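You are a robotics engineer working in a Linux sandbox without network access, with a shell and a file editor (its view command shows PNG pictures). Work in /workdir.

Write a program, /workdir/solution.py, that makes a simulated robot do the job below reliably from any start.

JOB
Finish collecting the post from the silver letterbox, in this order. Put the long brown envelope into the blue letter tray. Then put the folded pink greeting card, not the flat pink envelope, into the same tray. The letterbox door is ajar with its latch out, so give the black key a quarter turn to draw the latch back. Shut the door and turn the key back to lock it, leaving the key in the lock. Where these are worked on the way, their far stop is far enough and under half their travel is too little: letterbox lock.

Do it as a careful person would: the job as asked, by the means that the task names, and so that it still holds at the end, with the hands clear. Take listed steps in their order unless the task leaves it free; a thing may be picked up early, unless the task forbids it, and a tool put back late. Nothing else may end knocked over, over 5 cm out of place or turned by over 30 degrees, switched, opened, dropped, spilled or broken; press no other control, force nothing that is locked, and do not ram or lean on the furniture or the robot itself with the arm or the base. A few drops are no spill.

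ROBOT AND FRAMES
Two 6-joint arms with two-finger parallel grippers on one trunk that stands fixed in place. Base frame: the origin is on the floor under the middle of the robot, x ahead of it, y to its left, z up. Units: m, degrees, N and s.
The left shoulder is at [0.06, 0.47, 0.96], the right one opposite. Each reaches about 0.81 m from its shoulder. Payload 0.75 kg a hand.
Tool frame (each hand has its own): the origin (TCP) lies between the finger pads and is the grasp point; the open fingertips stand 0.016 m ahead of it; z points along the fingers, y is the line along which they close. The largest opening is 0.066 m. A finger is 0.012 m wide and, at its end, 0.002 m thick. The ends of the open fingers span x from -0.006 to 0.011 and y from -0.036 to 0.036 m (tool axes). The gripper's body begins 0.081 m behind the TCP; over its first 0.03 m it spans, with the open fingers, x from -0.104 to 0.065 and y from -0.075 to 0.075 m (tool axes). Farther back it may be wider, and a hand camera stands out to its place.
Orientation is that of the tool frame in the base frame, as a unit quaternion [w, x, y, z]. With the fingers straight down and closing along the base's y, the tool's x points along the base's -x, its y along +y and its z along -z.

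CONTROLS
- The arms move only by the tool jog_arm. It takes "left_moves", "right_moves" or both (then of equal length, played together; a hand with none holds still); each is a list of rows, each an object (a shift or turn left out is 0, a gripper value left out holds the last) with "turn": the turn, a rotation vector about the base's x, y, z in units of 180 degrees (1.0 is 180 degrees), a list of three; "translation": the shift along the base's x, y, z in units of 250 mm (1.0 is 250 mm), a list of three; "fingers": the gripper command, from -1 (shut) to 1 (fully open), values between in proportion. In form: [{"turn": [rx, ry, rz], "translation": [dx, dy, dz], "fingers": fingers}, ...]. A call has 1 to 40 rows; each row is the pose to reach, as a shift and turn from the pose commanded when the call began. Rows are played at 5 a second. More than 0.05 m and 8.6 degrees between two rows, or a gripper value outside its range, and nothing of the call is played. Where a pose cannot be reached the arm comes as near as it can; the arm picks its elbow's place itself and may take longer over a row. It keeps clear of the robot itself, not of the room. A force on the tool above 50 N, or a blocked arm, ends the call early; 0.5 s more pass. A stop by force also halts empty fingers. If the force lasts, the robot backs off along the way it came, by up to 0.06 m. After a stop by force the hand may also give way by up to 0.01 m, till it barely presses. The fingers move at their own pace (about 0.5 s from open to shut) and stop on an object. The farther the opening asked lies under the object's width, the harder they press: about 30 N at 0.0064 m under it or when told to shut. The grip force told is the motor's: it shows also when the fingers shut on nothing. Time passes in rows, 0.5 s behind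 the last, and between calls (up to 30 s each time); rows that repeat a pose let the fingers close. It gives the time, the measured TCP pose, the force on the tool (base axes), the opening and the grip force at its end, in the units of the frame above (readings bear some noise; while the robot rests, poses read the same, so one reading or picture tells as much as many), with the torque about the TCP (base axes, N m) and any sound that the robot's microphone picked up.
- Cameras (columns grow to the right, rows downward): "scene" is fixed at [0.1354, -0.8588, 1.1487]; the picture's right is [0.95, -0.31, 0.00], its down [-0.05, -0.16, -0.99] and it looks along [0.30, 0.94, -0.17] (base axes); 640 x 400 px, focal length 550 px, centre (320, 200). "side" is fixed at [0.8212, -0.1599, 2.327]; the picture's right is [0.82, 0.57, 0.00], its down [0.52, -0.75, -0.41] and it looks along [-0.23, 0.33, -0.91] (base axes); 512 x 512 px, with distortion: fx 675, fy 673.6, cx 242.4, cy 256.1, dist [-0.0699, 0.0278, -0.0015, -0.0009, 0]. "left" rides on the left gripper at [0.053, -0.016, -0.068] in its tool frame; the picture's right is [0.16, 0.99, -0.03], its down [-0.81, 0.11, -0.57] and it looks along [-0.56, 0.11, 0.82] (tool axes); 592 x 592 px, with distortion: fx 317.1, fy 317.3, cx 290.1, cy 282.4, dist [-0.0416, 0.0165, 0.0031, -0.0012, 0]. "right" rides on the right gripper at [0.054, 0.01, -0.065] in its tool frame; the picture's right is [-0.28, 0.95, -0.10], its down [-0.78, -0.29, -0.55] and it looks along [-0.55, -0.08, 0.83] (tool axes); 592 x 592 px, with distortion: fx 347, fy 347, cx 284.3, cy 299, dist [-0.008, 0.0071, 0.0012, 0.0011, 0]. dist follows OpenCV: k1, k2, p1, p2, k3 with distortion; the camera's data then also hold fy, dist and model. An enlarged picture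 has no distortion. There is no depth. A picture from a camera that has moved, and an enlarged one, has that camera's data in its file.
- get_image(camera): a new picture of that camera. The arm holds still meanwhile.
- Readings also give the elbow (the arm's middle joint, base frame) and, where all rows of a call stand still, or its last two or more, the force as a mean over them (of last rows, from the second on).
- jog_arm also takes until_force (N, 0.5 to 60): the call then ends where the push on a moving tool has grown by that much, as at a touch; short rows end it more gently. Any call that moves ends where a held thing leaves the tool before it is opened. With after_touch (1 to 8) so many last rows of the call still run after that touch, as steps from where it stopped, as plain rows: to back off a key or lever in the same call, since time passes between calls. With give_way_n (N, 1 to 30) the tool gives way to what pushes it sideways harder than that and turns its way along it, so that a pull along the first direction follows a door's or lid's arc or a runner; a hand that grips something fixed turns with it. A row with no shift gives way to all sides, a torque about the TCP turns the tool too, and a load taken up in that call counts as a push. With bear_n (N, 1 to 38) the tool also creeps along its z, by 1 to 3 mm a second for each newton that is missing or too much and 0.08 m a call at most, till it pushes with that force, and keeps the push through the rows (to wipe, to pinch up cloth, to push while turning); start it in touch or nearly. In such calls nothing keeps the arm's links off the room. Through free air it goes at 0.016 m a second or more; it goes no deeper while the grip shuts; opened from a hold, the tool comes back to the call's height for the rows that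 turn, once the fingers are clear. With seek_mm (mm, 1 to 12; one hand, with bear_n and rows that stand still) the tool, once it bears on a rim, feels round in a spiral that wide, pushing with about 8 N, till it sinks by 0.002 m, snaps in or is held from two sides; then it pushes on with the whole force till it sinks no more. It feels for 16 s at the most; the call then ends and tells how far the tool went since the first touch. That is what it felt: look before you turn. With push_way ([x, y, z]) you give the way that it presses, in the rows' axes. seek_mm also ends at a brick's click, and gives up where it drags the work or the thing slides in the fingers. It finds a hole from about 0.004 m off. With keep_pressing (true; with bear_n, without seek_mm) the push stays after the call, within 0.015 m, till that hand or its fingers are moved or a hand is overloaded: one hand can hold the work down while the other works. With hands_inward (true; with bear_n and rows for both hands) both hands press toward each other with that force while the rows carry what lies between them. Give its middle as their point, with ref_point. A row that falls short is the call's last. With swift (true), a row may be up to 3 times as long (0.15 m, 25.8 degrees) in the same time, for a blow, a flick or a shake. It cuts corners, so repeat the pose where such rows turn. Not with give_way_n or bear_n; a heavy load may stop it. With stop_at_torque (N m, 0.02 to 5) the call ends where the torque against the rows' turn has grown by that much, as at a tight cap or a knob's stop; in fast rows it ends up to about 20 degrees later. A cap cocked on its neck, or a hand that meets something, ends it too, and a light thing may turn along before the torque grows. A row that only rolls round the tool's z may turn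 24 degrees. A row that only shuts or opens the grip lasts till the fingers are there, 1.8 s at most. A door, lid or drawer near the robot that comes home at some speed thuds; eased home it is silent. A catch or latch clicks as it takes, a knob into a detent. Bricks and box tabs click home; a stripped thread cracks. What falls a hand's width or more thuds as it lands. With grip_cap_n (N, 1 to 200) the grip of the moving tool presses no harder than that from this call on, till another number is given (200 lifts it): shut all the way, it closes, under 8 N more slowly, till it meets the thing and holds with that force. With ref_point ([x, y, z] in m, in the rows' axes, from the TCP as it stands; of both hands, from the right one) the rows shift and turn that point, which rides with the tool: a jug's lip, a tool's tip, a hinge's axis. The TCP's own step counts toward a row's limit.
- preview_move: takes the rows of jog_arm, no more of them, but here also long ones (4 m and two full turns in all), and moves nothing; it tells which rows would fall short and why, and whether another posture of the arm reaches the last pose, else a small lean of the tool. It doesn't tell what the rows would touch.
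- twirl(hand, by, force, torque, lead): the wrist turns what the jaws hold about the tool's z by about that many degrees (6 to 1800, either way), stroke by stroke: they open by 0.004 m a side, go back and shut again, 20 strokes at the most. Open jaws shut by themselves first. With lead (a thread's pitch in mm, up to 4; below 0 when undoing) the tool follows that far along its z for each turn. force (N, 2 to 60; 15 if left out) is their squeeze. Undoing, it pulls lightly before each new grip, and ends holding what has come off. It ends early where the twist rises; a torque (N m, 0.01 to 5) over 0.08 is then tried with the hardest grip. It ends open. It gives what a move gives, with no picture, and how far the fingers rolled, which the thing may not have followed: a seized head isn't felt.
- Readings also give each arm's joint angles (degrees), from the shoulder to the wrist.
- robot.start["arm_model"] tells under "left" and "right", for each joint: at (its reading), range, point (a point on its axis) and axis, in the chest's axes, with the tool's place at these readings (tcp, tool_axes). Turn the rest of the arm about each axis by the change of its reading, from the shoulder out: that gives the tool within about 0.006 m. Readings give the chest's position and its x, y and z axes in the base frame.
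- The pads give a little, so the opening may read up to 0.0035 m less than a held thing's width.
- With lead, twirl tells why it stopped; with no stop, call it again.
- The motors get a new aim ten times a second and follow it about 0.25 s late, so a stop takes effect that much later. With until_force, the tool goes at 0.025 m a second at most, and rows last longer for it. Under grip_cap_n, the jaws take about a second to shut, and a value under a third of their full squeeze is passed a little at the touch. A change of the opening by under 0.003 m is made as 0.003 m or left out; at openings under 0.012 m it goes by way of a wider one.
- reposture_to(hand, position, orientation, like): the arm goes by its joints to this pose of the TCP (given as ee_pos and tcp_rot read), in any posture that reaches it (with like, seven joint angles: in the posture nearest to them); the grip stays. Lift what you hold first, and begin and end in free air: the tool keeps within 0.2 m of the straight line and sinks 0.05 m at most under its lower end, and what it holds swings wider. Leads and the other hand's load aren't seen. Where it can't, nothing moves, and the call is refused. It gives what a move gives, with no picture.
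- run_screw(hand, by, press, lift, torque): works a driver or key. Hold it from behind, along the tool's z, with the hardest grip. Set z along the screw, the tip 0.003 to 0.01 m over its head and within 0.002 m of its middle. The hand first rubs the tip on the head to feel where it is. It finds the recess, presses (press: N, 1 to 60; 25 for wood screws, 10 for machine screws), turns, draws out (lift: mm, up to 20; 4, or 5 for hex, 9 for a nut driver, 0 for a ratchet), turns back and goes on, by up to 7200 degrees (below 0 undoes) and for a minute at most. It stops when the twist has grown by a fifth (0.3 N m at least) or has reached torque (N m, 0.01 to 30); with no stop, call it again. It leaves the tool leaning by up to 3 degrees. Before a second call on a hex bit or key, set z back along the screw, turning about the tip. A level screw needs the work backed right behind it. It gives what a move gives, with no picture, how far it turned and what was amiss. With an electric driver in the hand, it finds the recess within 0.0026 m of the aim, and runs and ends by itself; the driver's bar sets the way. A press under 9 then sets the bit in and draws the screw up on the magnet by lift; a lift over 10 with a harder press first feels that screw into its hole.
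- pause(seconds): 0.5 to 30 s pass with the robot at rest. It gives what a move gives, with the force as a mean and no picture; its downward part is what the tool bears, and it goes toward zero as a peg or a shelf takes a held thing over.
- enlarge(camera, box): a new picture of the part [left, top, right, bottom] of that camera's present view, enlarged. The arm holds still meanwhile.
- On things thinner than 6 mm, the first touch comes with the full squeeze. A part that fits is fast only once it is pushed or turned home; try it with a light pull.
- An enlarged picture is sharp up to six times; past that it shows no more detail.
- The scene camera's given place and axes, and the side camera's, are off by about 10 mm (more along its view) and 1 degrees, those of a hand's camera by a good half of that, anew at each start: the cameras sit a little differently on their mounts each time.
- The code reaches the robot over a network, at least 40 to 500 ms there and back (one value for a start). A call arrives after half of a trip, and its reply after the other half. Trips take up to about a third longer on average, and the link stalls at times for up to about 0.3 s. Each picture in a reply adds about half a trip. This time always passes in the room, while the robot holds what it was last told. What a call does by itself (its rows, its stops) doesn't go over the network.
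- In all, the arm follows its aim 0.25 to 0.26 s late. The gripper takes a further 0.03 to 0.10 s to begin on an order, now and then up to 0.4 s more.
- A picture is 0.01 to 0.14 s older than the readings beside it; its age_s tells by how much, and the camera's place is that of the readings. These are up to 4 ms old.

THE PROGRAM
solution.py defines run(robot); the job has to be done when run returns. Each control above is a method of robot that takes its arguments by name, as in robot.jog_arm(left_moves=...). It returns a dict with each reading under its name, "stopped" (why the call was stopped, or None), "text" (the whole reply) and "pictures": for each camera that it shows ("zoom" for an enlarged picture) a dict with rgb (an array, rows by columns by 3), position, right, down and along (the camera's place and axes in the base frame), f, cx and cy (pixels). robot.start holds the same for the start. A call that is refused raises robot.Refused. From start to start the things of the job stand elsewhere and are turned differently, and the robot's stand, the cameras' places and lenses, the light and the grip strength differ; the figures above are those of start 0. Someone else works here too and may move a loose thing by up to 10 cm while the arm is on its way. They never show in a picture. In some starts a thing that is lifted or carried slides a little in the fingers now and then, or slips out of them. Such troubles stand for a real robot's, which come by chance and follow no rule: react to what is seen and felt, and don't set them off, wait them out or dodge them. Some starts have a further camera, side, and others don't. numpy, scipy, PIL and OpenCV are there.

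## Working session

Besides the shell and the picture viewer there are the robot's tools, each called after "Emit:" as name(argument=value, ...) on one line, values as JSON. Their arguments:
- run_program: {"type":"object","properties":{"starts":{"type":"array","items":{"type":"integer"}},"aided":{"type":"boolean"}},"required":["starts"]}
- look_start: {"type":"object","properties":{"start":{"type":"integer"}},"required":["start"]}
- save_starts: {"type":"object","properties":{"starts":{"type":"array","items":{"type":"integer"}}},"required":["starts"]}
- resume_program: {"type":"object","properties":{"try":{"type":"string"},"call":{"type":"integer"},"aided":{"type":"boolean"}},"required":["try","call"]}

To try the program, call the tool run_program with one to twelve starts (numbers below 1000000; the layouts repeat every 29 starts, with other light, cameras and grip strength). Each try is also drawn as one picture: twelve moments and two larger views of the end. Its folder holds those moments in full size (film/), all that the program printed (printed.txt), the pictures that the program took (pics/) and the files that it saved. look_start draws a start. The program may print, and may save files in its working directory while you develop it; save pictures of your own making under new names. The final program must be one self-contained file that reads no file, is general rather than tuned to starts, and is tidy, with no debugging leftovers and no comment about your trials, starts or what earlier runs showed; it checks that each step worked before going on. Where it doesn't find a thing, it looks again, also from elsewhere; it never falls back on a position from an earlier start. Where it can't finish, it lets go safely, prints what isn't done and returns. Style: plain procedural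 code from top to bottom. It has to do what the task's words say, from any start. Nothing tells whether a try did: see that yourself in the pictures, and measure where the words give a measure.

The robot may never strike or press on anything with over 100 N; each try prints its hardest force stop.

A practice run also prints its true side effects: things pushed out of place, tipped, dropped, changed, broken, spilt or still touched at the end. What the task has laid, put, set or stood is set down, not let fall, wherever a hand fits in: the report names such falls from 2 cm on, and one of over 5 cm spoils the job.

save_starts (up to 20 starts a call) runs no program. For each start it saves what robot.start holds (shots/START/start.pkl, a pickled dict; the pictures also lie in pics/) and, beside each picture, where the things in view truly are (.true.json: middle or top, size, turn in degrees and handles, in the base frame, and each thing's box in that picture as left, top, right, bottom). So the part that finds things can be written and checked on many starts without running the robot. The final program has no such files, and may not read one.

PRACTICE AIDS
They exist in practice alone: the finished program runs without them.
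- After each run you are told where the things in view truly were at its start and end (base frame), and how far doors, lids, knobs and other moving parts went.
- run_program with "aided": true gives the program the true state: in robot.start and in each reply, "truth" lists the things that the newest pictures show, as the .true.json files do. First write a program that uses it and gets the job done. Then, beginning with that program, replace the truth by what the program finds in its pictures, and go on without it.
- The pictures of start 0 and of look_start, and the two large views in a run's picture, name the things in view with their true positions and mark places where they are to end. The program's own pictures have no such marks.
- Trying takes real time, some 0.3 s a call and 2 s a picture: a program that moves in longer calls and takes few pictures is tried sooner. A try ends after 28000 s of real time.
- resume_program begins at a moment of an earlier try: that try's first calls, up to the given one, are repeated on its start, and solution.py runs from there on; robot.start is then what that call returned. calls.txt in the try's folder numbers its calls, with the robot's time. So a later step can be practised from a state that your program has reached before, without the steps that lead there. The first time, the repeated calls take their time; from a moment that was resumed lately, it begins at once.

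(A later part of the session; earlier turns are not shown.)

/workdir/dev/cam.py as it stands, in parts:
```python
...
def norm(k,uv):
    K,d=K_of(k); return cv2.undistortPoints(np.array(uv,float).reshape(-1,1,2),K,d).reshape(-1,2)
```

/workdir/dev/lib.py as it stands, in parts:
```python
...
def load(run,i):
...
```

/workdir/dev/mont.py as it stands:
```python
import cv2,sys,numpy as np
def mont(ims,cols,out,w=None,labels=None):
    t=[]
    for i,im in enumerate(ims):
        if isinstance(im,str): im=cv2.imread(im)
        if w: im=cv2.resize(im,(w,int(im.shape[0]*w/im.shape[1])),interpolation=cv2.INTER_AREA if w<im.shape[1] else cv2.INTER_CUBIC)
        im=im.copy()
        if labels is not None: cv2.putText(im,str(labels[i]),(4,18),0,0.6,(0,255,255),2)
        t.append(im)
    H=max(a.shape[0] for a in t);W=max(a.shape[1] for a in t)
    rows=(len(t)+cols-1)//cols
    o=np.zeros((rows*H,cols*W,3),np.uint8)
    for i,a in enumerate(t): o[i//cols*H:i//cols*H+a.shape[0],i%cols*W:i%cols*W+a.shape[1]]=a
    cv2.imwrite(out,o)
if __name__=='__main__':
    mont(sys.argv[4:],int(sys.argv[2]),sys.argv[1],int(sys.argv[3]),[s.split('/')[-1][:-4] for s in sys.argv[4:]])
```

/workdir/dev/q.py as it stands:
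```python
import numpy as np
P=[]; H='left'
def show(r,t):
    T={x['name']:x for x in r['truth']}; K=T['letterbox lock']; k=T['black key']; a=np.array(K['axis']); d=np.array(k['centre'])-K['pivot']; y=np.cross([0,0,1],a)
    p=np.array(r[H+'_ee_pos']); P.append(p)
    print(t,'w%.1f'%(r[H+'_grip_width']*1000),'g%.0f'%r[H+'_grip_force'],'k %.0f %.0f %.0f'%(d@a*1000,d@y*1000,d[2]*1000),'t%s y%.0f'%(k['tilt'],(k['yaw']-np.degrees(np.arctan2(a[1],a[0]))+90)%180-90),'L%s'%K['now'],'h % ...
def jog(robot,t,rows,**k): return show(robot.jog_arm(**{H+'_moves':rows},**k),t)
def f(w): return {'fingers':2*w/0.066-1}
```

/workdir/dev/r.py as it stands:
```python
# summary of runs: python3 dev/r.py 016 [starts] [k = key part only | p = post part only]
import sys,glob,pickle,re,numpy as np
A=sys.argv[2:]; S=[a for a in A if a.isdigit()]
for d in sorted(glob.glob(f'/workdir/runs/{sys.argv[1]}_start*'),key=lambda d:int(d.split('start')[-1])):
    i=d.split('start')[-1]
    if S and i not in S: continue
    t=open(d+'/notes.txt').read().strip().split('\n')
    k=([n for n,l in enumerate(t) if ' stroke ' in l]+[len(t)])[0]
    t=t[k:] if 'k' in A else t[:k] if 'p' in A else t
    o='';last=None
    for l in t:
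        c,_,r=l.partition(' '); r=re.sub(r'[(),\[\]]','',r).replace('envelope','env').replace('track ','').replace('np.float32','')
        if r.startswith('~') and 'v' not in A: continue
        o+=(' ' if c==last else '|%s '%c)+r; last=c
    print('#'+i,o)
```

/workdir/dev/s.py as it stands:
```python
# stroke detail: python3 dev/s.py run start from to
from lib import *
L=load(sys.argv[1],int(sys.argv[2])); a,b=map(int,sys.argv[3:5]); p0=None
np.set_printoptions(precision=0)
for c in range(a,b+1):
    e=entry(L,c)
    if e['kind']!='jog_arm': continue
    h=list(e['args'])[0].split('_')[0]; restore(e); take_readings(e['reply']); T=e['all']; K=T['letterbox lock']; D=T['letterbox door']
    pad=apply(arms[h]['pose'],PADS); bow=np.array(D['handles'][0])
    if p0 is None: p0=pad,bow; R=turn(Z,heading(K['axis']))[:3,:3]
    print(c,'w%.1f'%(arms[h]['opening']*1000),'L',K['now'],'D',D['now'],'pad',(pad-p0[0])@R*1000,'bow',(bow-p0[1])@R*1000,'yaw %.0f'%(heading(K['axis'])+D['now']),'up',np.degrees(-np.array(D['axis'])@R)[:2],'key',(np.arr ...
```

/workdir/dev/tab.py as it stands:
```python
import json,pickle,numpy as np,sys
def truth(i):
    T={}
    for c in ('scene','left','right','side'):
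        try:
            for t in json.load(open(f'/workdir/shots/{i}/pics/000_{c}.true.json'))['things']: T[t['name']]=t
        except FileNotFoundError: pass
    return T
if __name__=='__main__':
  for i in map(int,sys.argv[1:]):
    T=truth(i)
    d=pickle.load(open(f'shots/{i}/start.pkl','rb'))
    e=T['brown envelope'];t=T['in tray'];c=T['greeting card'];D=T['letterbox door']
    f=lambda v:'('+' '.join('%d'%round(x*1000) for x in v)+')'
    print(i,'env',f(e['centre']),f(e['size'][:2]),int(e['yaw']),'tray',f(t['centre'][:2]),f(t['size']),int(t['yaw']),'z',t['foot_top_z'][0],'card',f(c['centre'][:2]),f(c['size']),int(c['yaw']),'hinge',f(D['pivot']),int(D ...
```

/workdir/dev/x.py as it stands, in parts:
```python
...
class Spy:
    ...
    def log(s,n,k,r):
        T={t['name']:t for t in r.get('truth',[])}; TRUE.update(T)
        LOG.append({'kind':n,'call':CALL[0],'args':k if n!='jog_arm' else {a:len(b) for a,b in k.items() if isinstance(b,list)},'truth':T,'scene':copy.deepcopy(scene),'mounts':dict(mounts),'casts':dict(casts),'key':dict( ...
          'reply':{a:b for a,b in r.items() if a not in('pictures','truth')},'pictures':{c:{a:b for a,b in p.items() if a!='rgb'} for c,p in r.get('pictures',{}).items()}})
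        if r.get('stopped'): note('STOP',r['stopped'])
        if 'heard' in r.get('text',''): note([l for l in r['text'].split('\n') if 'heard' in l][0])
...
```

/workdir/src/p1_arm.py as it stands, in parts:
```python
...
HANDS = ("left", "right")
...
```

```bash
cd /workdir && python3 dev/r.py 033 126 k | cut -c1-1500; python3 dev/r.py 033 119 k | cut -c1-3000;  python3 dev/r.py 033 122 k | cut -c1-2600; python3 dev/s.py 033 205 62 79
```

```text
#126 |14 stroke left 0 -10 6 0 70 107.8 ajar 25.0|16 door 0.9 1 11 -7 1 1 1 chi1 BOX 25.5 4.8 L0.0 D25.0 stroke left 12 12 0 6 125 102.3 ajar 25.5 stroke left -20 -20 0 0 -55 128.7 ajar 25.5|19 door 0.84 2 -3 -7 1 0 0 chi1 BOX 25.5 5.1 L0.0 D25.0 stroke left -20 -20 0 0 -55 128.6 ajar 25.5 push left 0.8 21|23 stroke left 20 20 6 0 -55 1.9 ajar 0.0|26 door 0.94 3 -3 -3 0 0 -1 chi0 BOX 6.0 6.2 L0.1 D6.2|29 door 0.9 0 0 4 0 0 1 chi1|42 EXP 0 6 2 -1 -5 1 0 | -210 t6 y-3 | -20-1 t2 y-2 |44 door 0.9 1 0 0 0 0 0 chi0|57 EXP 0 6 -2 2 -5 1 0 | -210 t7 y-3 | -21-1 t2 y-2 |59 door 0.79 6 1 -1 0 0 2 chi0|70 EXP -4 0 -2 2 -5 1 10 | -3-00 t4 y-2 | -10-1-1 t4 y5 KICK|72 door 0.71 1 1 -1 0 0 0 chi0|79 PUSH -10-1-1 t4 y5 | -10-1-1 t4 y5 | -10-10 t4 y4 | -10-10 t5 y1 | -10-10 t4 y2 | -11-1-1 t4 y6
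#119 |14 stroke left 20 20 0 -6 100 105.5 ajar 25.0|16 door 0.95 0 2 -4 0 0 0 chi0 BOX 25.0 3.6 L0.0 D25.0 stroke left 20 10 0 -6 100 109.2 ajar 25.0 push left 1.3 35|20 stroke left 0 0 0 0 145 2.1 ajar 10.0|22 ASTRAY -79. -60. 108. -54. -50. -29. -92. -53. 143. -95. -97. -47.|25 door 0.95 3 3 -3 0 0 1 chi0 BOX 10.5 4.4 L0.0 D9.3 stroke left 0 0 0 0 145 1.9 ajar 10.5|35 door 0.93 1 4 4 0 0 1 chi0 KEY 0 0 0 17 L0.0 D9.3|47 door 0.88 3 -3 0 1 -2 0 chi1 KEY -12 0 0 11 L0.1 D9.1 stroke left 0 0 6 0 145 1.7 ajar 10.0|49 door 0.95 2 -3 -2 0 0 0 chi0 BOX 8.5 6.7 L0.1 D9.1 stroke left 0 0 6 0 145 1.4 ajar 8.5|59 door 0.95 2 4 0 0 0 1 chi0 KEY -3 0 0 18 L0.1 D9.1|71 door 0.93 -29 -7 1 0 0 -8 chi0 KEY -3 0 0 13 L0.2 D18.0 stroke left 0 0 0 0 145 3.1 ajar 8.7|72 heard: thud|73 door 0.0 0 0 0 0 0 0 door 0.28 -35 15 128 -15 -1 -2 door 0.92 -41 -32 -4 0 0 -3 chi1 BOX 25.5 9.0 L0.3 D25.3 stroke left 12 12 0 0 145 4.2 ajar 25.5 push left 0.9 35|74 ASTRAY -62. -38. 113. -28.  -1.  -5. -59. -14. 125.  34.  62.   8.|82 stroke left 0 0 6 0 145 0.4 ajar 10.0|85 door 0.94 1 -1 -2 0 0 0 chi0 BOX 10.0 6.6 L0.5 D9.9 stroke left 0 0 6 0 145 0.4 ajar 10.0|88 door 0.93 1 5 1 0 0 1 chi0 KEY 120 0 0 9 L0.5 D9.9 stroke left -6 -6 0 0 145 0.1 ajar 9.9|91 door 0.94 -2 -3 -3 0 0 0 chi0 BOX 10.0 8.0 L0.5 D9.9 stroke left -6 -6 0 0 145 0.1 ajar 10.0|95 door 0.95 2 0 3 0 0 0 chi0 KEY 3 0 0 13 L0.5 D10.0 stroke left 0 0 6 0 145 0.4 ajar 10.1|96 ASTRAY -67. -47.  94. -17.  -0. -86. -68. -50.  93. -19. -21. -92.|99 door 0.95 -1 2 -2 0 0 1 chi0 BOX 10.0 7.1 L0.6 D10.0 stroke left 0 0 6 0 145 0.4 ajar 10.0|102 door 0.92 1 1 1 0 0 0 chi0 KEY 117 0 0 8 L0.6 D10.0 stroke left -6 -6 0 0 145 0.1 ajar 9.7|105 door 0.93 -2 -2 -1 0 0 0 chi0 BOX 10.0 5.0 L0.6 D10.0 stroke left -6 -6 0 0 145 0.1 ajar 10.0|109 door 0.94 2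 0 1 0 0 0 chi0 KEY 6 0 0 13 L0.7 D10.0 stroke left 6 6 6 0 -55 0.2 ajar 10.1|112 door 0.95 -1 0 -2 0 0 0 chi0 BOX 10.5 7.9 L0.7 D10.0 stroke left 6 6 6 0 -55 0.2 ajar 10.5|115 door 0.9 1 3 0 0 -1 0 chi0 KEY -30 0 0 12 L0.7 D10.0 stroke left 12 12 6 0 -55 0.6 ajar 10.2|117 door 0.95 -2 -4 -2 0 0 -1 chi0 BOX 10.0 6.7 L0.7 D10.0|120 door 0.9 4 5 0 0 0 1 chi0|128 PUSH -121-1 t5 y-5 | -121-1 t5 y-5 | -121-1 t4 y-4 | -1220 t1 y-3 | -1010 t2 y-3 | -102-1 t4 y-4
#122 |12 stroke right -20 -20 6 -6 100 6.6 ajar 25.0|14 door 0.96 2 -1 -5 0 1 0 chi1 BOX 24.5 2.9 L0.0 D25.0 stroke right -20 -20 6 -6 100 6.6 ajar 24.5|17 door 0.83 2 1 -2 1 -2 0 chi1 KEY -3 0 0 16 L0.0 D25.0|21 held 0.0046|23 t21 w4.3 L10.6 D12.9|24 t45 w4.3 L34.7 D13.2|25 t69 w4.3 L61.3 D13.2|26 t93 w4.3 L84.2 D13.9|27 t100 w4.3 L88.8 D14.3|36 door 0.95 1 1 1 0 -1 0 chi0 KEY 90 0 0 14 L88.8 D13.9 stroke right -20 -20 0 -6 125 1.7 ajar 13.0|39 door 0.96 0 2 -3 0 0 0 chi0 BOX 13.5 5.1 L88.8 D13.9 KEY 90 0 0 12 L88.8 D13.9 stroke right -20 -20 0 -6 125 1.7 ajar 13.5|42 door 0.96 1 -1 0 0 0 1 chi0 KEY 93 0 0 14 L88.8 D13.9|45 held 0.0046|47 t103 w4.6 L90.0 D13.0|48 t108 w4.6 L90.0 D13.8|49 t113 w4.9 L90.0 D13.7|50 t118 w5.5 L90.0 D14.1|59 door 0.96 -2 2 0 0 0 -5 chi0 KEY 93 0 0 14 L90.0 D14.1 stroke right -12 -12 6 0 -55 2.6 ajar 11.7|61 door 0.96 -1 1 -1 0 0 -1 chi0 BOX 13.5 3.3 L90.0 D14.1 KEY 93 0 0 11 L90.0 D14.1 stroke right -12 -12 6 0 -55 2.6 ajar 13.5|64 door 0.96 2 -1 0 0 0 1 chi0 KEY 93 0 0 14 L90.0 D14.1|67 held 0.0043|68 heard: thud|69 t69 w4.3 L81.6 D-0.0|70 t45 w4.3 L57.7 D-0.0|71 t21 w4.6 L33.3 D-0.0|72 t-3 w4.6 L9.7 D0.1|73 t-15 w4.6 L-0.0 D0.2|74 t-20 w4.9 L-0.0 D0.2 T1|75 t-25 w5.2 L-0.0 D0.1|76 t-30 w6.1 L-0.0 D0.0 T1|85 door 0.86 -1 1 -3 1 -2 -2 chi1 KEY -3 0 0 15 L0.1 D0.0 stroke right 12 12 6 0 -55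 2.1 ajar -0.7|88 door 0.96 -1 3 -2 0 1 0 chi0 BOX -0.5 49.0 L0.1 D0.0 KEY -3 0 0 15 L0.1 D0.0|92 door 0.81 2 -3 -1 1 -2 -1 chi1|104 EXP 0 6 -2 -1 5 1 -10 | -3-00 t7 y-1 | -200 t2 y2 |106 door 0.79 1 1 -1 1 -1 -1 chi1|117 EXP -4 0 -2 -1 5 1 -10 | -310 t6 y1 | -310 t3 y1 |119 door 0.64 0 1 -1 1 -2 -1 door 0.65 0 1 -1 1 -2 -1 door 0.62 0 1 -1 2 -2 -1 door 0.23 -14 105 16 4 -1 -26
62 w4.3 L 23.1 D 0.1 pad [0. 0. 0.] bow [0. 0. 0.] yaw 43 up [0. 0.] key [-3. -0.  0.] kyaw 2 hyaw -10 20
63 w4.4 L -0.0 D 0.1 pad [ 1. -0.  1.] bow [ 1. -1.  0.] yaw 43 up [0. 0.] key [-2. -1.  1.] kyaw 1 hyaw -13 5
64 w4.8 L -0.0 D 0.2 pad [ 1. -0.  1.] bow [ 1. -1.  1.] yaw 43 up [1. 0.] key [-3. -0.  0.] kyaw 1 hyaw -13 11
65 w4.9 L -0.0 D 0.2 pad [ 1. -0.  1.] bow [ 1. -1.  1.] yaw 43 up [1. 0.] key [-3. -0.  0.] kyaw 1 hyaw -14 15
66 w5.3 L -0.0 D 0.2 pad [ 1. -0.  2.] bow [ 1. -1.  1.] yaw 43 up [1. 0.] key [-3. -0.  0.] kyaw 1 hyaw -13 18
67 w6.1 L -0.0 D 0.2 pad [1. 0. 1.] bow [ 1. -1.  1.] yaw 43 up [1. 0.] key [-1. -0.  0.] kyaw 0 hyaw -14 20
68 w4.4 L 0.0 D 0.0 pad [0. 0. 0.] bow [ 0. -1.  0.] yaw 43 up [0. 0.] key [-2. -1.  1.] kyaw -1 hyaw -13 4
69 w5.4 L 0.0 D 0.0 pad [0. 1. 0.] bow [ 0. -1.  0.] yaw 43 up [0. 0.] key [-3. -0.  1.] kyaw -1 hyaw -13 3
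70 w7.0 L 0.0 D 0.0 pad [0. 1. 1.] bow [ 0. -1.  0.] yaw 43 up [0. 0.] key [-3. -0.  0.] kyaw -1 hyaw -13 2
71 w9.7 L 0.0 D 0.1 pad [0. 1. 0.] bow [ 0. -1.  0.] yaw 43 up [0. 0.] key [-4. -0.  0.] kyaw 0 hyaw -13 1
72 w12.8 L 0.1 D 0.0 pad [0. 1. 0.] bow [ 0. -1.  0.] yaw 43 up [0. 0.] key [-13.  -0.  -1.] kyaw 1 hyaw -13 5
73 w24.7 L 0.1 D 0.0 pad [1. 1. 0.] bow [ 0. -1.  0.] yaw 43 up [0. 0.] key [-13.  -0.  -2.] kyaw 0 hyaw -12 6
74 w24.7 L 0.1 D 0.0 pad [-37.  10.   5.] bow [ 0. -1.  0.] yaw 43 up [0. 0.] key [-13.  -0.  -2.] kyaw 1 hyaw -12 6
75 w66.0 L 0.1 D 0.0 pad [-37.  10.   6.] bow [ 0. -1.  0.] yaw 43 up [0. 0.] key [-13.  -0.  -2.] kyaw 1 hyaw -12 6
77 w66.0 L 0.1 D 0.0 pad [-131.   74.  243.] bow [ 0. -1.  0.] yaw 43 up [0. 0.] key [-13.  -0.  -2.] kyaw 1 hyaw -17 6
79 w66.0 L 0.1 D 0.0 pad [-40.   3.  48.] bow [ 0. -1.  0.] yaw 43 up [0. 0.] key [-13.  -0.  -2.] kyaw 1 hyaw 1 6
```

```bash
cd /workdir; cat > dev/a33.py <<'E'
# key axial offset history
from lib import *
import os,re
for d in sorted(glob.glob('/workdir/runs/0*_start*')):
    run,i=re.findall(r'(\d+)_start(\d+)',d)[0]
    if run not in sys.argv[1:] or not os.path.exists(d+'/log.pkl'): continue
    L=[e for e in pickle.load(open(d+'/log.pkl','rb')) if e['kind']=='jog_arm' and 'black key' in e['truth'] and 'letterbox lock' in e['truth']]
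    seg=[]
    for e in L:
        K=e['truth']['letterbox lock']; k=e['truth']['black key']; a=np.array(K['axis']); a=a/np.linalg.norm(a)
        x=(np.array(k['centre'])-K['pivot'])@a*1000
        held=any(0.003<e['reply'][h+'_grip_width']<0.012 and e['reply'][h+'_grip_force']>2 for h in HANDS)
        if not seg or seg[-1][0]!=held: seg.append([held,[],0])
        seg[-1][1].append(x); seg[-1][2]=K['now']
    print(run,i,' '.join(('[%.1f..%.1f L%.0f]'%(np.mean(s[1]),np.mean(s[1][-3:]),s[2])) if s[0] else '%.1f'%np.mean(s[1][-4:]) for s in seg[:11]))
E
python3 dev/a33.py 023 024 029 031 033; python3 - <<'E'
import pickle
L=pickle.load(open('/workdir/runs/033_start119/log.pkl','rb'))
for e in L:
    if 26<=e['call']<=47:
        if e['kind']=='note': print(e['text'],end=' ')
        elif e['kind']=='jog_arm': print('\n',e['call'],e['reply']['left_joint angles'],[l[:150] for l in e['reply']['text'].split('\n') if 'body' in l or 'reach' in l or 'short' in l],end=' ')
E
```

```text
023 0 -2.2 [-3.4..-3.7 L78] -3.1 [-3.0..-3.6 L83] -3.6 [-3.1..-2.8 L5] -2.8
023 1 -2.7 [-2.6..-2.5 L88] -2.2 [-2.6..-3.0 L1] -2.0
023 17 -1.9 [-2.5..-2.3 L38] -2.1 [-3.0..-3.0 L38] -3.0 [-2.7..-2.7 L43] -2.7 [-2.9..-2.9 L63] -2.9 [-2.9..-2.9 L73] -3.1
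023 2 -3.1 [-2.4..-2.6 L90] -2.7 [-2.4..-2.6 L-0] -2.8
023 7 -1.9 [-2.1..-2.3 L90] -3.0 [-2.1..-2.3 L0] -2.0
023 75 -1.9 [-2.8..-3.0 L90] -3.1 [-3.2..-3.3 L-0] -3.0
024 1013 -2.2 [-2.4..-2.4 L89] -2.2 [-2.6..-2.6 L0] -2.8
024 1020 -2.2 [-2.6..-2.7 L89] -2.9 [-2.5..-2.7 L8] -2.0
024 118 -2.2 [-2.3..-2.7 L87] -2.2 [-2.2..-2.2 L90] -2.2 [-2.3..-1.9 L4] -1.4
024 119 -2.8 [-3.0..-2.8 L89] -2.8 [-3.7..-3.6 L31] -3.6 [-2.9..-2.2 L4] -12.4 [-11.3..-11.1 L2] -13.3 [-12.7..-12.8 L2] -13.4
024 122 -1.9 [-2.3..-2.5 L90] -2.2 [-2.1..-1.9 L-0] -11.3 [-6.5..-5.7 L-0] -12.8 [-7.3..-6.4 L-0] -12.0 [-7.1..-6.3 L-0] -11.4
024 126 -2.2 [-2.4..-2.5 L90] -2.2 [-2.4..-2.6 L1] -12.1 [-11.7..-11.7 L-0] -12.2 [-12.0..-12.3 L-0] -11.5 [-11.6..-11.8 L-0] -11.6
024 127 -2.2
024 136 -2.2 [-2.6..-2.4 L87] -2.2 [-2.4..-2.3 L2] -2.1
024 144 -3.2
024 2045 -2.0 [-2.7..-3.2 L86] -2.2 [-2.8..-2.7 L4] -3.0
029 119 -2.8 [-2.5..-2.8 L90] -2.8 [-2.7..-2.7 L24] -3.1 [-2.9..-2.5 L0] -2.2
029 122 -1.9
029 127 -2.2 [-2.9..-2.7 L90] -2.2 [-2.8..-3.1 L0] -2.8
029 144 -3.2 [-2.5..-2.2 L90] -2.8 [-2.5..-2.3 L-0] -2.1
029 205 -2.2 [-2.2..-2.2 L90] -2.2 [-2.3..-2.2 L0] -12.5 [-12.4..-12.5 L0] -12.0 [-10.0..-10.0 L0] -10.0
029 206 -2.8 [-2.8..-2.6 L90] -2.2 [-2.9..-2.7 L0] -2.8
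031 122 -1.9 [-2.5..-2.5 L90] -2.2 [-2.4..-2.7 L90] -3.2 [-2.5..-3.3 L0] -7.8
031 126 -2.2 [-2.2..-1.9 L90] -2.0 [-2.4..-2.6 L39] -2.8 [-1.9..-1.9 L0] -1.4 [-1.4..-1.4 L-0] -4.2 [-4.0..-4.0 L0] -2.8
031 205 -2.2 [-2.3..-2.0 L90] -1.9 [-2.4..-2.2 L0] -2.2 [-2.2..-2.2 L-0] -7.8
033 119 -10.7
033 122 -1.9 [-2.1..-2.1 L89] -2.2 [-2.3..-2.4 L90] -2.2 [-2.2..-2.5 L0] -2.2 [-2.6..-2.6 L0] -2.2 [-3.0..-3.0 L2] -3.0
033 126 -2.8 [-2.4..-2.4 L-0] -2.2 [-2.2..-2.2 L-0] -2.2 [-2.6..-2.6 L-0] -10.2
033 205 -2.2 [-2.2..-2.2 L90] -1.4 [-2.3..-2.1 L0] -8.7

 26 [46.1, 11.5, 0.0, 159.1, 86.6, -89.4, 85.7] [] ~52/-0 
 27 [46.1, 25.8, 0.0, 157.3, 86.5, -90.1, 98.3] ["left hand out of reach, approached as far as the arm can: row 4 (row 4: the arm would meet the robot's body; short by 0.01 m and 0.0 degrees)"] ~10/-0 
 28 [46.0, 25.9, 0.0, 157.2, 86.5, -90.1, 98.4] [] ~10/-0 
 29 [46.0, 25.9, 0.0, 157.2, 86.5, -90.1, 98.4] [] ~10/-0 
 30 [46.0, 25.9, 0.0, 157.2, 86.5, -90.1, 98.4] [] ~10/-0 
 31 [46.0, 25.9, 0.0, 157.2, 86.5, -90.1, 98.4] [] ~10/-0 
 32 [46.0, 25.9, 0.0, 157.2, 86.5, -90.1, 98.4] [] ~10/-0 
 33 [46.0, 25.9, 0.0, 157.2, 86.5, -90.1, 98.4] [] ~10/-0 
 34 [46.0, 25.9, 0.0, 157.2, 86.5, -90.1, 98.4] [] door 0.93 [1, 4, 4, 0, 0, 1] chi0 KEY 0 0 0 17 L0.0 D9.3 
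 36 [45.7, 23.1, 0.0, 157.2, 86.2, -90.2, 95.8] [] ~17/39 
 37 [32.4, 23.9, 0.0, 156.2, 73.4, -90.1, 95.3] [] ~13/-1 
 38 [32.2, 24.1, 0.0, 156.1, 73.7, -90.2, 95.3] [] ~11/-2 
 39 [32.5, 24.1, 0.0, 156.1, 74.0, -90.2, 95.3] [] ~11/-1 
 40 [32.5, 24.5, 0.0, 156.1, 73.5, -90.8, 95.7] [] ~13/-0 
 41 [32.4, 24.5, 0.0, 156.1, 73.7, -90.8, 95.7] [] ~13/-1 
 42 [32.4, 24.5, 0.0, 155.8, 74.2, -90.8, 95.7] [] ~13/-1 
 43 [32.5, 24.5, 0.0, 156.0, 73.9, -90.9, 95.7] [] ~13/-1 
 44 [32.7, 24.5, 0.0, 156.1, 74.1, -90.9, 95.7] [] 
 45 [45.5, 22.1, 0.0, 157.3, 86.9, -91.3, 94.3] [] 
 46 [45.5, 19.6, 0.0, 157.3, 86.8, -91.9, 91.8] [] door 0.88 [3, -3, 0, 1, -2, 0] chi1 KEY -12 0 0 11 L0.1 D9.1 stroke left ((0, 0), (6, 0)) 145 1.7 ajar 10.0 
```

```bash
cd /workdir && python3 dev/s.py 033 205 80 88; cat dev/q.py - > solution.py <<'E'
def run(robot):
    a=show(robot.start,'s'); y=np.cross([0,0,1],a); z=np.array([0,0,1.])
    def row(dx,dy,dz):
        # swing about the wrist, 0.21 m behind the tips
        w=np.degrees((z*dy-y*dz)/0.21)
        return {'translation':list((a*dx+y*dy+z*dz)/0.25),'turn':list(w/180)}
    for i,r in enumerate((0.002,0.003,0.004,0.004)):
        for dy,dz in ((-1,0),(1,1),(1,-1),(-1,-1),(0,1)):
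            jog(robot,'%d'%i,[row(0.0004,dy*r/2,dz*r/2),row(0.0004,dy*r,dz*r)])
        print()
    jog(robot,'back',[row(-0.004*k,0,0) for k in (1,2,3)])
E
```

```text
80 w66.0 L 0.1 D 0.0 pad [0. 0. 0.] bow [0. 0. 0.] yaw 43 up [0. 0.] key [-13.  -0.  -2.] kyaw 1 hyaw -0 6
82 w0.0 L 0.1 D 0.0 pad [-0. -0. -0.] bow [0. 0. 0.] yaw 43 up [0. 0.] key [-13.  -0.  -2.] kyaw 1 hyaw -0 6
83 w0.0 L 0.1 D 0.0 pad [ 9.  4. -3.] bow [0. 0. 0.] yaw 43 up [0. 0.] key [-13.  -0.  -2.] kyaw 1 hyaw 1 6
84 w0.0 L 0.1 D -0.0 pad [17.  4. -1.] bow [1. 0. 0.] yaw 43 up [0. 0.] key [-9. -1. -1.] kyaw -0 hyaw 0 3
85 w0.0 L 0.1 D -0.0 pad [20.  4. -0.] bow [ 4. -1.  0.] yaw 44 up [0. 0.] key [-9.  1.  0.] kyaw -2 hyaw -1 2
86 w0.0 L 0.2 D -0.0 pad [24.  5. -0.] bow [ 7. -3.  0.] yaw 45 up [0. 0.] key [-8.  1.  0.] kyaw -5 hyaw -2 2
87 w0.0 L 0.2 D 0.0 pad [2. 4. 0.] bow [ 7. -3.  0.] yaw 45 up [0. 0.] key [-8.  1. -1.] kyaw -5 hyaw -2 3
88 w65.6 L 0.2 D 0.0 pad [2. 4. 0.] bow [ 7. -3.  0.] yaw 45 up [0. 0.] key [-8.  1. -1.] kyaw -5 hyaw -2 3
```

Emit:
resume_program(try="033_start205", call=84, aided=true)

```text
start 205: the program ran to its end; ended at 204 s after 21 calls; force stops 0; side effects: none; picture: runs/034_start205/film.png
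truly, at the start (base frame, m): brown envelope middle [0.435, 0.487, 0.975], turned -48.0 degrees; in tray middle [0.148, 0.662, 0.725], turned 143.0 degrees; greeting card middle [0.309, 0.054, 0.765], turned -91.0 degrees; letterbox lock middle [0.408, 0.354, 0.831], turned to 0.0 degrees (shut 0.0, open 90.0); letterbox door middle [0.383, 0.413, 0.826], turned to 25.0 degrees (shut 0.0, open 112.0); black key middle [0.391, 0.357, 0.831], turned 17.0 degrees; letterbox middle [0.446, 0.459, 0.834], turned -48.0 degrees
truly, at the end (base frame, m): brown envelope middle [0.439, 0.491, 0.975], turned -44.0 degrees; in tray middle [0.148, 0.662, 0.725], turned 143.0 degrees; greeting card middle [0.309, 0.054, 0.765], turned -91.0 degrees; letterbox lock middle [0.472, 0.394, 0.831], turned to 0.2 degrees (shut 0.0, open 90.0); letterbox door middle [0.422, 0.434, 0.826], turned to 0.0 degrees (shut 0.0, open 112.0); black key middle [0.451, 0.384, 0.83], turned 43.0 degrees; letterbox middle [0.451, 0.465, 0.834], turned -44.0 degrees; rubber stamp middle [0.627, 0.307, 0.731], turned -67.0 degrees; ink pad middle [0.682, 0.112, 0.701], turned -59.0 degrees
truly, parts that move: letterbox lock turns from 0 (shut) to 90 (open) degrees: 0 at the start, 0 to 90 on the way, 0.2 at the end; letterbox door turns from 0 (shut) to 112 (open) degrees: 25 at the start, -0 to 25 on the way, 0 at the end
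s w0.0 g24 k -9 -1 -1 t3 y-0 L0.1 h 0.0 0.0 0.0 | 0 w0.0 g24 k -9 -1 -1 t3 y2 L0.1 h 0.8 -1.2 0.0 | 0 w0.0 g24 k -8 -0 0 t1 y0 L0.2 h 1.2 -0.5 2.2 | 0 w0.0 g24 k -9 1 0 t0 y-1 L0.2 h 1.2 0.5 2.3 | 0 w0.0 g24 k -8 1 -1 t2 y-3 L0.2 h 2.0 0.9 0.3 | 0 w0.0 g24 k -8 1 -1 t2 y-3 L0.2 h 2.4 0.9 0.4 | 
1 w0.0 g24 k -8 -1 0 t1 y2 L0.2 h 2.7 -1.6 1.0 | 1 w0.0 g24 k -9 -0 1 t2 y1 L0.2 h 3.1 -1.4 3.2 | 1 w0.0 g24 k -9 1 0 t1 y-4 L0.2 h 3.5 1.3 2.0 | 1 w0.0 g24 k -9 1 -1 t3 y-4 L0.2 h 3.9 -0.3 -1.7 | 1 w0.0 g24 k -8 -0 0 t0 y-2 L0.2 h 4.2 -1.0 -0.1 | 
2 w0.0 g24 k -8 -0 0 t1 y1 L0.2 h 4.5 -3.0 0.7 | 2 w0.0 g24 k -8 1 1 t3 y-3 L0.2 h 4.8 -0.8 2.8 | 2 w0.0 g23 k -9 1 0 t1 y-6 L0.2 h 5.0 4.1 1.3 | 2 w0.0 g24 k -9 -0 -1 t3 y-1 L0.2 h 5.9 0.8 -2.2 | 2 w0.0 g24 k -9 -0 0 t1 y1 L0.2 h 6.5 0.1 -0.4 | 
3 w0.0 g23 k -8 -1 0 t1 y6 L0.2 h 6.7 -3.0 0.2 | 3 w0.0 g24 k -9 -1 1 t3 y3 L0.2 h 7.3 -1.2 4.0 | 3 w0.0 g24 k -9 1 0 t1 y-5 L0.2 h 7.7 3.1 2.5 | 3 w0.0 g24 k -9 1 -1 t3 y-3 L0.2 h 8.4 1.2 -1.8 | 3 w0.0 g24 k -9 0 0 t1 y-2 L0.2 h 8.6 -0.0 -0.8 | 
back w0.0 g24 k -9 1 -1 t3 y-3 L0.2 h -0.7 1.1 0.0 |
```

```bash
cd /workdir; cat dev/q.py - > solution.py <<'E'
def run(robot):
    a=show(robot.start,'s'); z=np.array([0,0,1.]); y=np.cross(z,a)
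    for i in range(2): show(robot.pause(seconds=4),'wait')
    def row(dx,dy,dz):
        w=np.degrees((z*dy-y*dz)/0.21)
        return {'translation':list((a*dx+y*dy+z*dz)/0.25),'turn':list(w/180)}
    for i in range(6): jog(robot,'down',[row(0,0,-0.00025),row(0,0,-0.0005)])
    jog(robot,'open',[f(0.025)]*2)
E
```

```text
(no output)
```

Emit:
resume_program(try="033_start205", call=71, aided=true)

```text
start 205: the program ran to its end; ended at 164 s after 9 calls; force stops 0; side effects: the hand isn't clear of letterbox lock; picture: runs/035_start205/film.png
truly, at the start (base frame, m): brown envelope middle [0.435, 0.487, 0.975], turned -48.0 degrees; in tray middle [0.148, 0.662, 0.725], turned 143.0 degrees; greeting card middle [0.309, 0.054, 0.765], turned -91.0 degrees; letterbox lock middle [0.408, 0.354, 0.831], turned to 0.0 degrees (shut 0.0, open 90.0); letterbox door middle [0.383, 0.413, 0.826], turned to 25.0 degrees (shut 0.0, open 112.0); black key middle [0.391, 0.357, 0.831], turned 17.0 degrees; letterbox middle [0.446, 0.459, 0.834], turned -48.0 degrees
truly, at the end (base frame, m): brown envelope middle [0.436, 0.488, 0.975], turned -47.0 degrees; in tray middle [0.148, 0.662, 0.725], turned 143.0 degrees; greeting card middle [0.309, 0.054, 0.765], turned -91.0 degrees; letterbox lock middle [0.464, 0.389, 0.831], turned to 0.1 degrees (shut 0.0, open 90.0); letterbox door middle [0.415, 0.432, 0.826], turned to 0.1 degrees (shut 0.0, open 112.0); black key middle [0.437, 0.377, 0.828], turned 39.0 degrees; letterbox middle [0.446, 0.461, 0.834], turned -47.0 degrees; rubber stamp middle [0.627, 0.307, 0.731], turned -67.0 degrees; ink pad middle [0.682, 0.112, 0.701], turned -59.0 degrees
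truly, parts that move: letterbox lock turns from 0 (shut) to 90 (open) degrees: 0 at the start, 0 to 90 on the way, 0.1 at the end; letterbox door turns from 0 (shut) to 112 (open) degrees: 25 at the start, -0 to 25 on the way, 0.1 at the end
s w9.7 g0 k -4 -0 0 t1 y0 L0.0 h 0.0 0.0 0.0 | wait w9.7 g0 k -15 2 -1 t2 y-3 L0.1 h 0.0 0.0 0.0 | wait w9.7 g0 k -15 2 -1 t2 y-3 L0.1 h 0.0 0.0 0.0 | down w9.7 g0 k -15 2 -1 t2 y-3 L0.1 h 0.0 0.0 0.0 | down w9.7 g0 k -15 2 -1 t2 y-3 L0.1 h 0.0 0.0 0.0 | down w9.7 g0 k -15 2 -1 t2 y-3 L0.1 h 0.0 0.0 0.0 | down w9.7 g0 k -15 2 -1 t2 y-3 L0.1 h 0.0 0.0 0.0 | down w9.7 g0 k -15 2 -1 t4 y-3 L0.1 h -0.4 -0.0 -1.4 | down w9.7 g0 k -15 2 -1 t5 y-3 L0.1 h -0.4 0.1 -1.6 | open w24.7 g0 k -15 2 -3 t9 y-4 L0.1 h -0.4 0.2 -1.8 |
```

```bash
cd /workdir; grep -h heard runs/03[13]*/notes.txt runs/02[349]*/notes.txt | cut -d' ' -f2- | sort | uniq -c; python3 dev/s.py 031 122 69 77; python3 dev/s.py 024 122 87 96; python3 dev/s.py 024 119 238 245; python3 dev/s.py 031 205 76 83; python3 dev/s.py 031 205 62 72
```

```text
     27 heard: thud
69 w4.3 L 30.3 D 0.0 pad [0. 0. 0.] bow [0. 0. 0.] yaw -52 up [0. 0.] key [-2.  0.  0.] kyaw 1 hyaw -19 19
70 w4.3 L 6.9 D 0.1 pad [-0.  0.  1.] bow [0. 0. 0.] yaw -52 up [0. 0.] key [-2.  0.  0.] kyaw 0 hyaw -19 5
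71 w4.3 L -0.0 D 0.1 pad [-0.  0.  1.] bow [0. 0. 0.] yaw -52 up [0. 0.] key [-2.  0.  0.] kyaw 0 hyaw -19 12
72 w4.6 L -0.0 D 0.2 pad [-1. -0.  2.] bow [0. 0. 0.] yaw -52 up [0. 0.] key [-3. -0.  0.] kyaw 0 hyaw -18 16
73 w5.2 L -0.0 D -0.0 pad [-1. -0.  2.] bow [0. 0. 0.] yaw -52 up [0. 0.] key [-3. -0.  0.] kyaw 0 hyaw -18 18
74 w4.3 L 0.0 D 0.2 pad [-1. -1.  1.] bow [0. 0. 0.] yaw -52 up [0. 0.] key [-4.  0.  0.] kyaw 0 hyaw -19 1
75 w5.2 L 0.0 D 0.2 pad [-1. -0.  1.] bow [0. 0. 0.] yaw -52 up [0. 0.] key [-4.  0.  0.] kyaw 0 hyaw -19 1
76 w25.2 L 0.0 D 0.1 pad [-1. -0.  1.] bow [ 1. -1.  0.] yaw -52 up [0. 0.] key [-10.   2.  -1.] kyaw -5 hyaw -19 4
77 w25.2 L 0.0 D 0.1 pad [-37.  13.   1.] bow [ 1. -1.  0.] yaw -52 up [0. 0.] key [-12.   1.  -1.] kyaw -6 hyaw -19 5
87 w4.3 L 57.4 D -0.0 pad [0. 0. 0.] bow [0. 0. 0.] yaw -48 up [0. 0.] key [-2. -1.  0.] kyaw 1 hyaw -4 46
88 w4.3 L 33.7 D 0.1 pad [-1. -0.  1.] bow [-1.  1.  0.] yaw -48 up [0. 0.] key [-3. -0.  0.] kyaw 0 hyaw -5 22
89 w4.3 L 9.8 D 0.0 pad [-1. -0.  2.] bow [-1.  1.  0.] yaw -48 up [0. 0.] key [-2.  1.  0.] kyaw 0 hyaw -6 2
90 w4.3 L 5.0 D -0.0 pad [-1. -0.  2.] bow [0. 0. 0.] yaw -48 up [0. 0.] key [-2.  1.  0.] kyaw 0 hyaw -5 7
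91 w4.3 L -0.0 D -0.0 pad [-1.  0.  2.] bow [-1.  1.  0.] yaw -48 up [0. 0.] key [-3. -0.  0.] kyaw 0 hyaw -5 12
92 w4.6 L -0.0 D 0.2 pad [-1.  2.  4.] bow [-0.  1.  2.] yaw -48 up [-0.  1.] key [-2.  1.  0.] kyaw 0 hyaw -5 15
93 w4.3 L -0.0 D 0.0 pad [-1.  1.  2.] bow [-0.  1.  0.] yaw -48 up [0. 0.] key [-2.  1.  0.] kyaw 0 hyaw -5 5
94 w5.2 L -0.0 D -0.0 pad [-0.  1.  2.] bow [1. 1. 0.] yaw -48 up [0. 0.] key [-1. -0.  0.] kyaw 0 hyaw -5 5
95 w25.2 L 0.0 D 0.1 pad [-0.  1.  2.] bow [-0.  1.  0.] yaw -49 up [0. 0.] key [-11.   1.  -1.] kyaw -1 hyaw -5 4
96 w25.2 L 0.0 D 0.0 pad [-40.   3.   3.] bow [1. 1. 0.] yaw -48 up [0. 0.] key [-11.   0.  -1.] kyaw 1 hyaw -5 4
238 w7.1 L 26.2 D -0.0 pad [0. 0. 0.] bow [0. 0. 0.] yaw 54 up [0. 0.] key [-4. -0.  0.] kyaw 1 hyaw 6 6
239 w7.1 L 14.2 D 0.0 pad [1. 0. 1.] bow [1. 1. 0.] yaw 54 up [0. 0.] key [-4. -0.  0.] kyaw 1 hyaw 6 6
240 w7.3 L 9.6 D 0.0 pad [ 1. -0.  1.] bow [1. 1. 0.] yaw 54 up [0. 0.] key [-3. -1.  0.] kyaw 0 hyaw 5 11
241 w7.3 L 4.6 D -0.0 pad [ 1. -0.  2.] bow [0. 0. 0.] yaw 54 up [0. 0.] key [-2. -0.  0.] kyaw 0 hyaw 5 16
242 w4.8 L 4.0 D 0.0 pad [ 1. -1.  0.] bow [0. 0. 0.] yaw 54 up [0. 0.] key [-2. -0.  0.] kyaw 2 hyaw 6 2
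243 w5.6 L 4.0 D -0.0 pad [ 1. -1.  0.] bow [0. 0. 0.] yaw 54 up [0. 0.] key [-2. -0.  0.] kyaw 2 hyaw 6 2
244 w24.6 L 1.7 D 0.0 pad [ 1. -1.  0.] bow [0. 0. 0.] yaw 54 up [0. 0.] key [-12.  -2.  -1.] kyaw 5 hyaw 6 5
245 w24.6 L 1.8 D 0.0 pad [-39.  -3.  -2.] bow [0. 0. 0.] yaw 54 up [0. 0.] key [-12.  -2.  -1.] kyaw 5 hyaw 6 5
76 w35.0 L 0.0 D 0.0 pad [0. 0. 0.] bow [0. 0. 0.] yaw 50 up [0. 0.] key [-2. -1.  0.] kyaw -1 hyaw -10 2
77 w35.0 L 0.0 D 0.0 pad [34. -8.  6.] bow [0. 0. 0.] yaw 50 up [0. 0.] key [-2. -1.  0.] kyaw -1 hyaw -10 2
78 w35.0 L 0.0 D 0.0 pad [35. -6.  6.] bow [0. 0. 0.] yaw 50 up [0. 0.] key [-2. -1.  0.] kyaw -1 hyaw -10 2
79 w4.3 L 0.0 D 0.0 pad [35. -6.  6.] bow [0. 0. 0.] yaw 50 up [0. 0.] key [-2. -1.  0.] kyaw -1 hyaw -10 2
80 w4.3 L -0.0 D -0.0 pad [37. -7.  6.] bow [ 2. -1.  0.] yaw 50 up [0. 0.] key [-2. -1.  0.] kyaw -0 hyaw -9 6
81 w5.3 L -0.0 D -0.0 pad [37. -8.  6.] bow [ 2. -1.  0.] yaw 50 up [0. 0.] key [-2. -1.  0.] kyaw -0 hyaw -9 5
82 w25.3 L 0.0 D 0.1 pad [37. -8.  6.] bow [ 2. -1.  0.] yaw 50 up [0. 0.] key [-12.  -1.  -1.] kyaw 6 hyaw -9 5
83 w25.3 L 0.0 D 0.1 pad [-2. -2.  2.] bow [ 2. -1.  0.] yaw 50 up [0. 0.] key [-12.  -2.  -1.] kyaw 11 hyaw -9 5
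62 w5.4 L -0.0 D 0.0 pad [0. 0. 0.] bow [0. 0. 0.] yaw 49 up [ 1. -0.] key [-2. -1.  0.] kyaw 4 hyaw -13 16
63 w6.0 L -0.0 D 0.2 pad [0. 0. 0.] bow [0. 0. 0.] yaw 50 up [ 1. -0.] key [-2. -1.  0.] kyaw 2 hyaw -13 18
64 w4.4 L 0.0 D -0.0 pad [-0. -0. -1.] bow [-1. -1. -2.] yaw 50 up [0. 0.] key [-2. -1.  1.] kyaw -1 hyaw -12 4
65 w5.8 L 0.0 D 0.0 pad [-0. -1. -2.] bow [-1. -1. -2.] yaw 50 up [0. 0.] key [-2. -1.  1.] kyaw -1 hyaw -12 3
66 w24.7 L 0.0 D 0.0 pad [-0. -1. -2.] bow [-1. -1. -2.] yaw 50 up [0. 0.] key [-2. -1.  0.] kyaw -1 hyaw -12 2
67 w24.7 L 0.0 D 0.0 pad [-38.   8.   4.] bow [-1. -1. -2.] yaw 50 up [0. 0.] key [-2. -1.  0.] kyaw -1 hyaw -12 2
68 w66.0 L 0.0 D 0.0 pad [-39.   8.   4.] bow [-1. -1. -2.] yaw 50 up [0. 0.] key [-2. -1.  0.] kyaw -1 hyaw -12 2
70 w66.0 L 0.0 D 0.0 pad [-334.   -4.  360.] bow [-1. -1. -2.] yaw 50 up [0. 0.] key  None None
71 w66.0 L 0.0 D 0.0 pad [-158.   85.  204.] bow [-1. -1. -2.] yaw 50 up [0. 0.] key [-2. -1.  0.] kyaw -1 hyaw -4 2
```

```bash
cd /workdir; cat dev/q.py - > solution.py <<'E'
def run(robot):
    a=show(robot.start,'s')
    for i in range(16):
        r=robot.preview_move(left_moves=[{'translation':[0,0,0]}])
        if 'truth' not in r: r=robot.get_image(camera='left')
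        T={x['name']:x for x in r['truth']}; K=T['letterbox lock']; k=T['black key']; d=np.array(k['centre'])-K['pivot']
        print(r.get('t'),'%.1f'%(d@a*1000),k['tilt'],k['yaw'],end=' | ')
E
```

```text
(no output)
```

Emit:
resume_program(try="033_start205", call=71, aided=true)

```text
start 205: the program ran to its end; ended at 149 s after 16 calls; force stops 0; side effects: key is still touched; picture: runs/036_start205/film.png
truly, at the start (base frame, m): brown envelope middle [0.435, 0.487, 0.975], turned -48.0 degrees; in tray middle [0.148, 0.662, 0.725], turned 143.0 degrees; greeting card middle [0.309, 0.054, 0.765], turned -91.0 degrees; letterbox lock middle [0.408, 0.354, 0.831], turned to 0.0 degrees (shut 0.0, open 90.0); letterbox door middle [0.383, 0.413, 0.826], turned to 25.0 degrees (shut 0.0, open 112.0); black key middle [0.391, 0.357, 0.831], turned 17.0 degrees; letterbox middle [0.446, 0.459, 0.834], turned -48.0 degrees
truly, at the end (base frame, m): brown envelope middle [0.436, 0.488, 0.975], turned -47.0 degrees; in tray middle [0.148, 0.662, 0.725], turned 143.0 degrees; greeting card middle [0.309, 0.054, 0.765], turned -91.0 degrees; letterbox lock middle [0.464, 0.389, 0.831], turned to 0.1 degrees (shut 0.0, open 90.0); letterbox door middle [0.415, 0.432, 0.826], turned to 0.1 degrees (shut 0.0, open 112.0); black key middle [0.438, 0.377, 0.83], turned 40.0 degrees; letterbox middle [0.446, 0.461, 0.834], turned -47.0 degrees; rubber stamp middle [0.627, 0.307, 0.731], turned -67.0 degrees; ink pad middle [0.682, 0.112, 0.701], turned -59.0 degrees
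truly, parts that move: letterbox lock turns from 0 (shut) to 90 (open) degrees: 0 at the start, 0 to 0.1 on the way, 0.1 at the end; letterbox door turns from 0 (shut) to 112 (open) degrees: 25 at the start, 0 to 25 on the way, 0.1 at the end
s w9.7 g0 k -4 -0 0 t1 y0 L0.0 h 0.0 0.0 0.0 | None -2.8 1 40.0 | None -2.8 2 44.0 | None -2.1 1 41.0 | None -3.6 5 40.0 | None -5.0 2 43.0 | None -6.4 3 43.0 | None -6.4 2 39.0 | None -8.5 2 38.0 | None -9.2 2 43.0 | None -12.0 2 43.0 | None -12.0 2 43.0 | None -12.0 2 41.0 | None -12.0 1 42.0 | None -12.7 2 40.0 | None -14.2 2 40.0 | None -14.2 2 40.0 |
```

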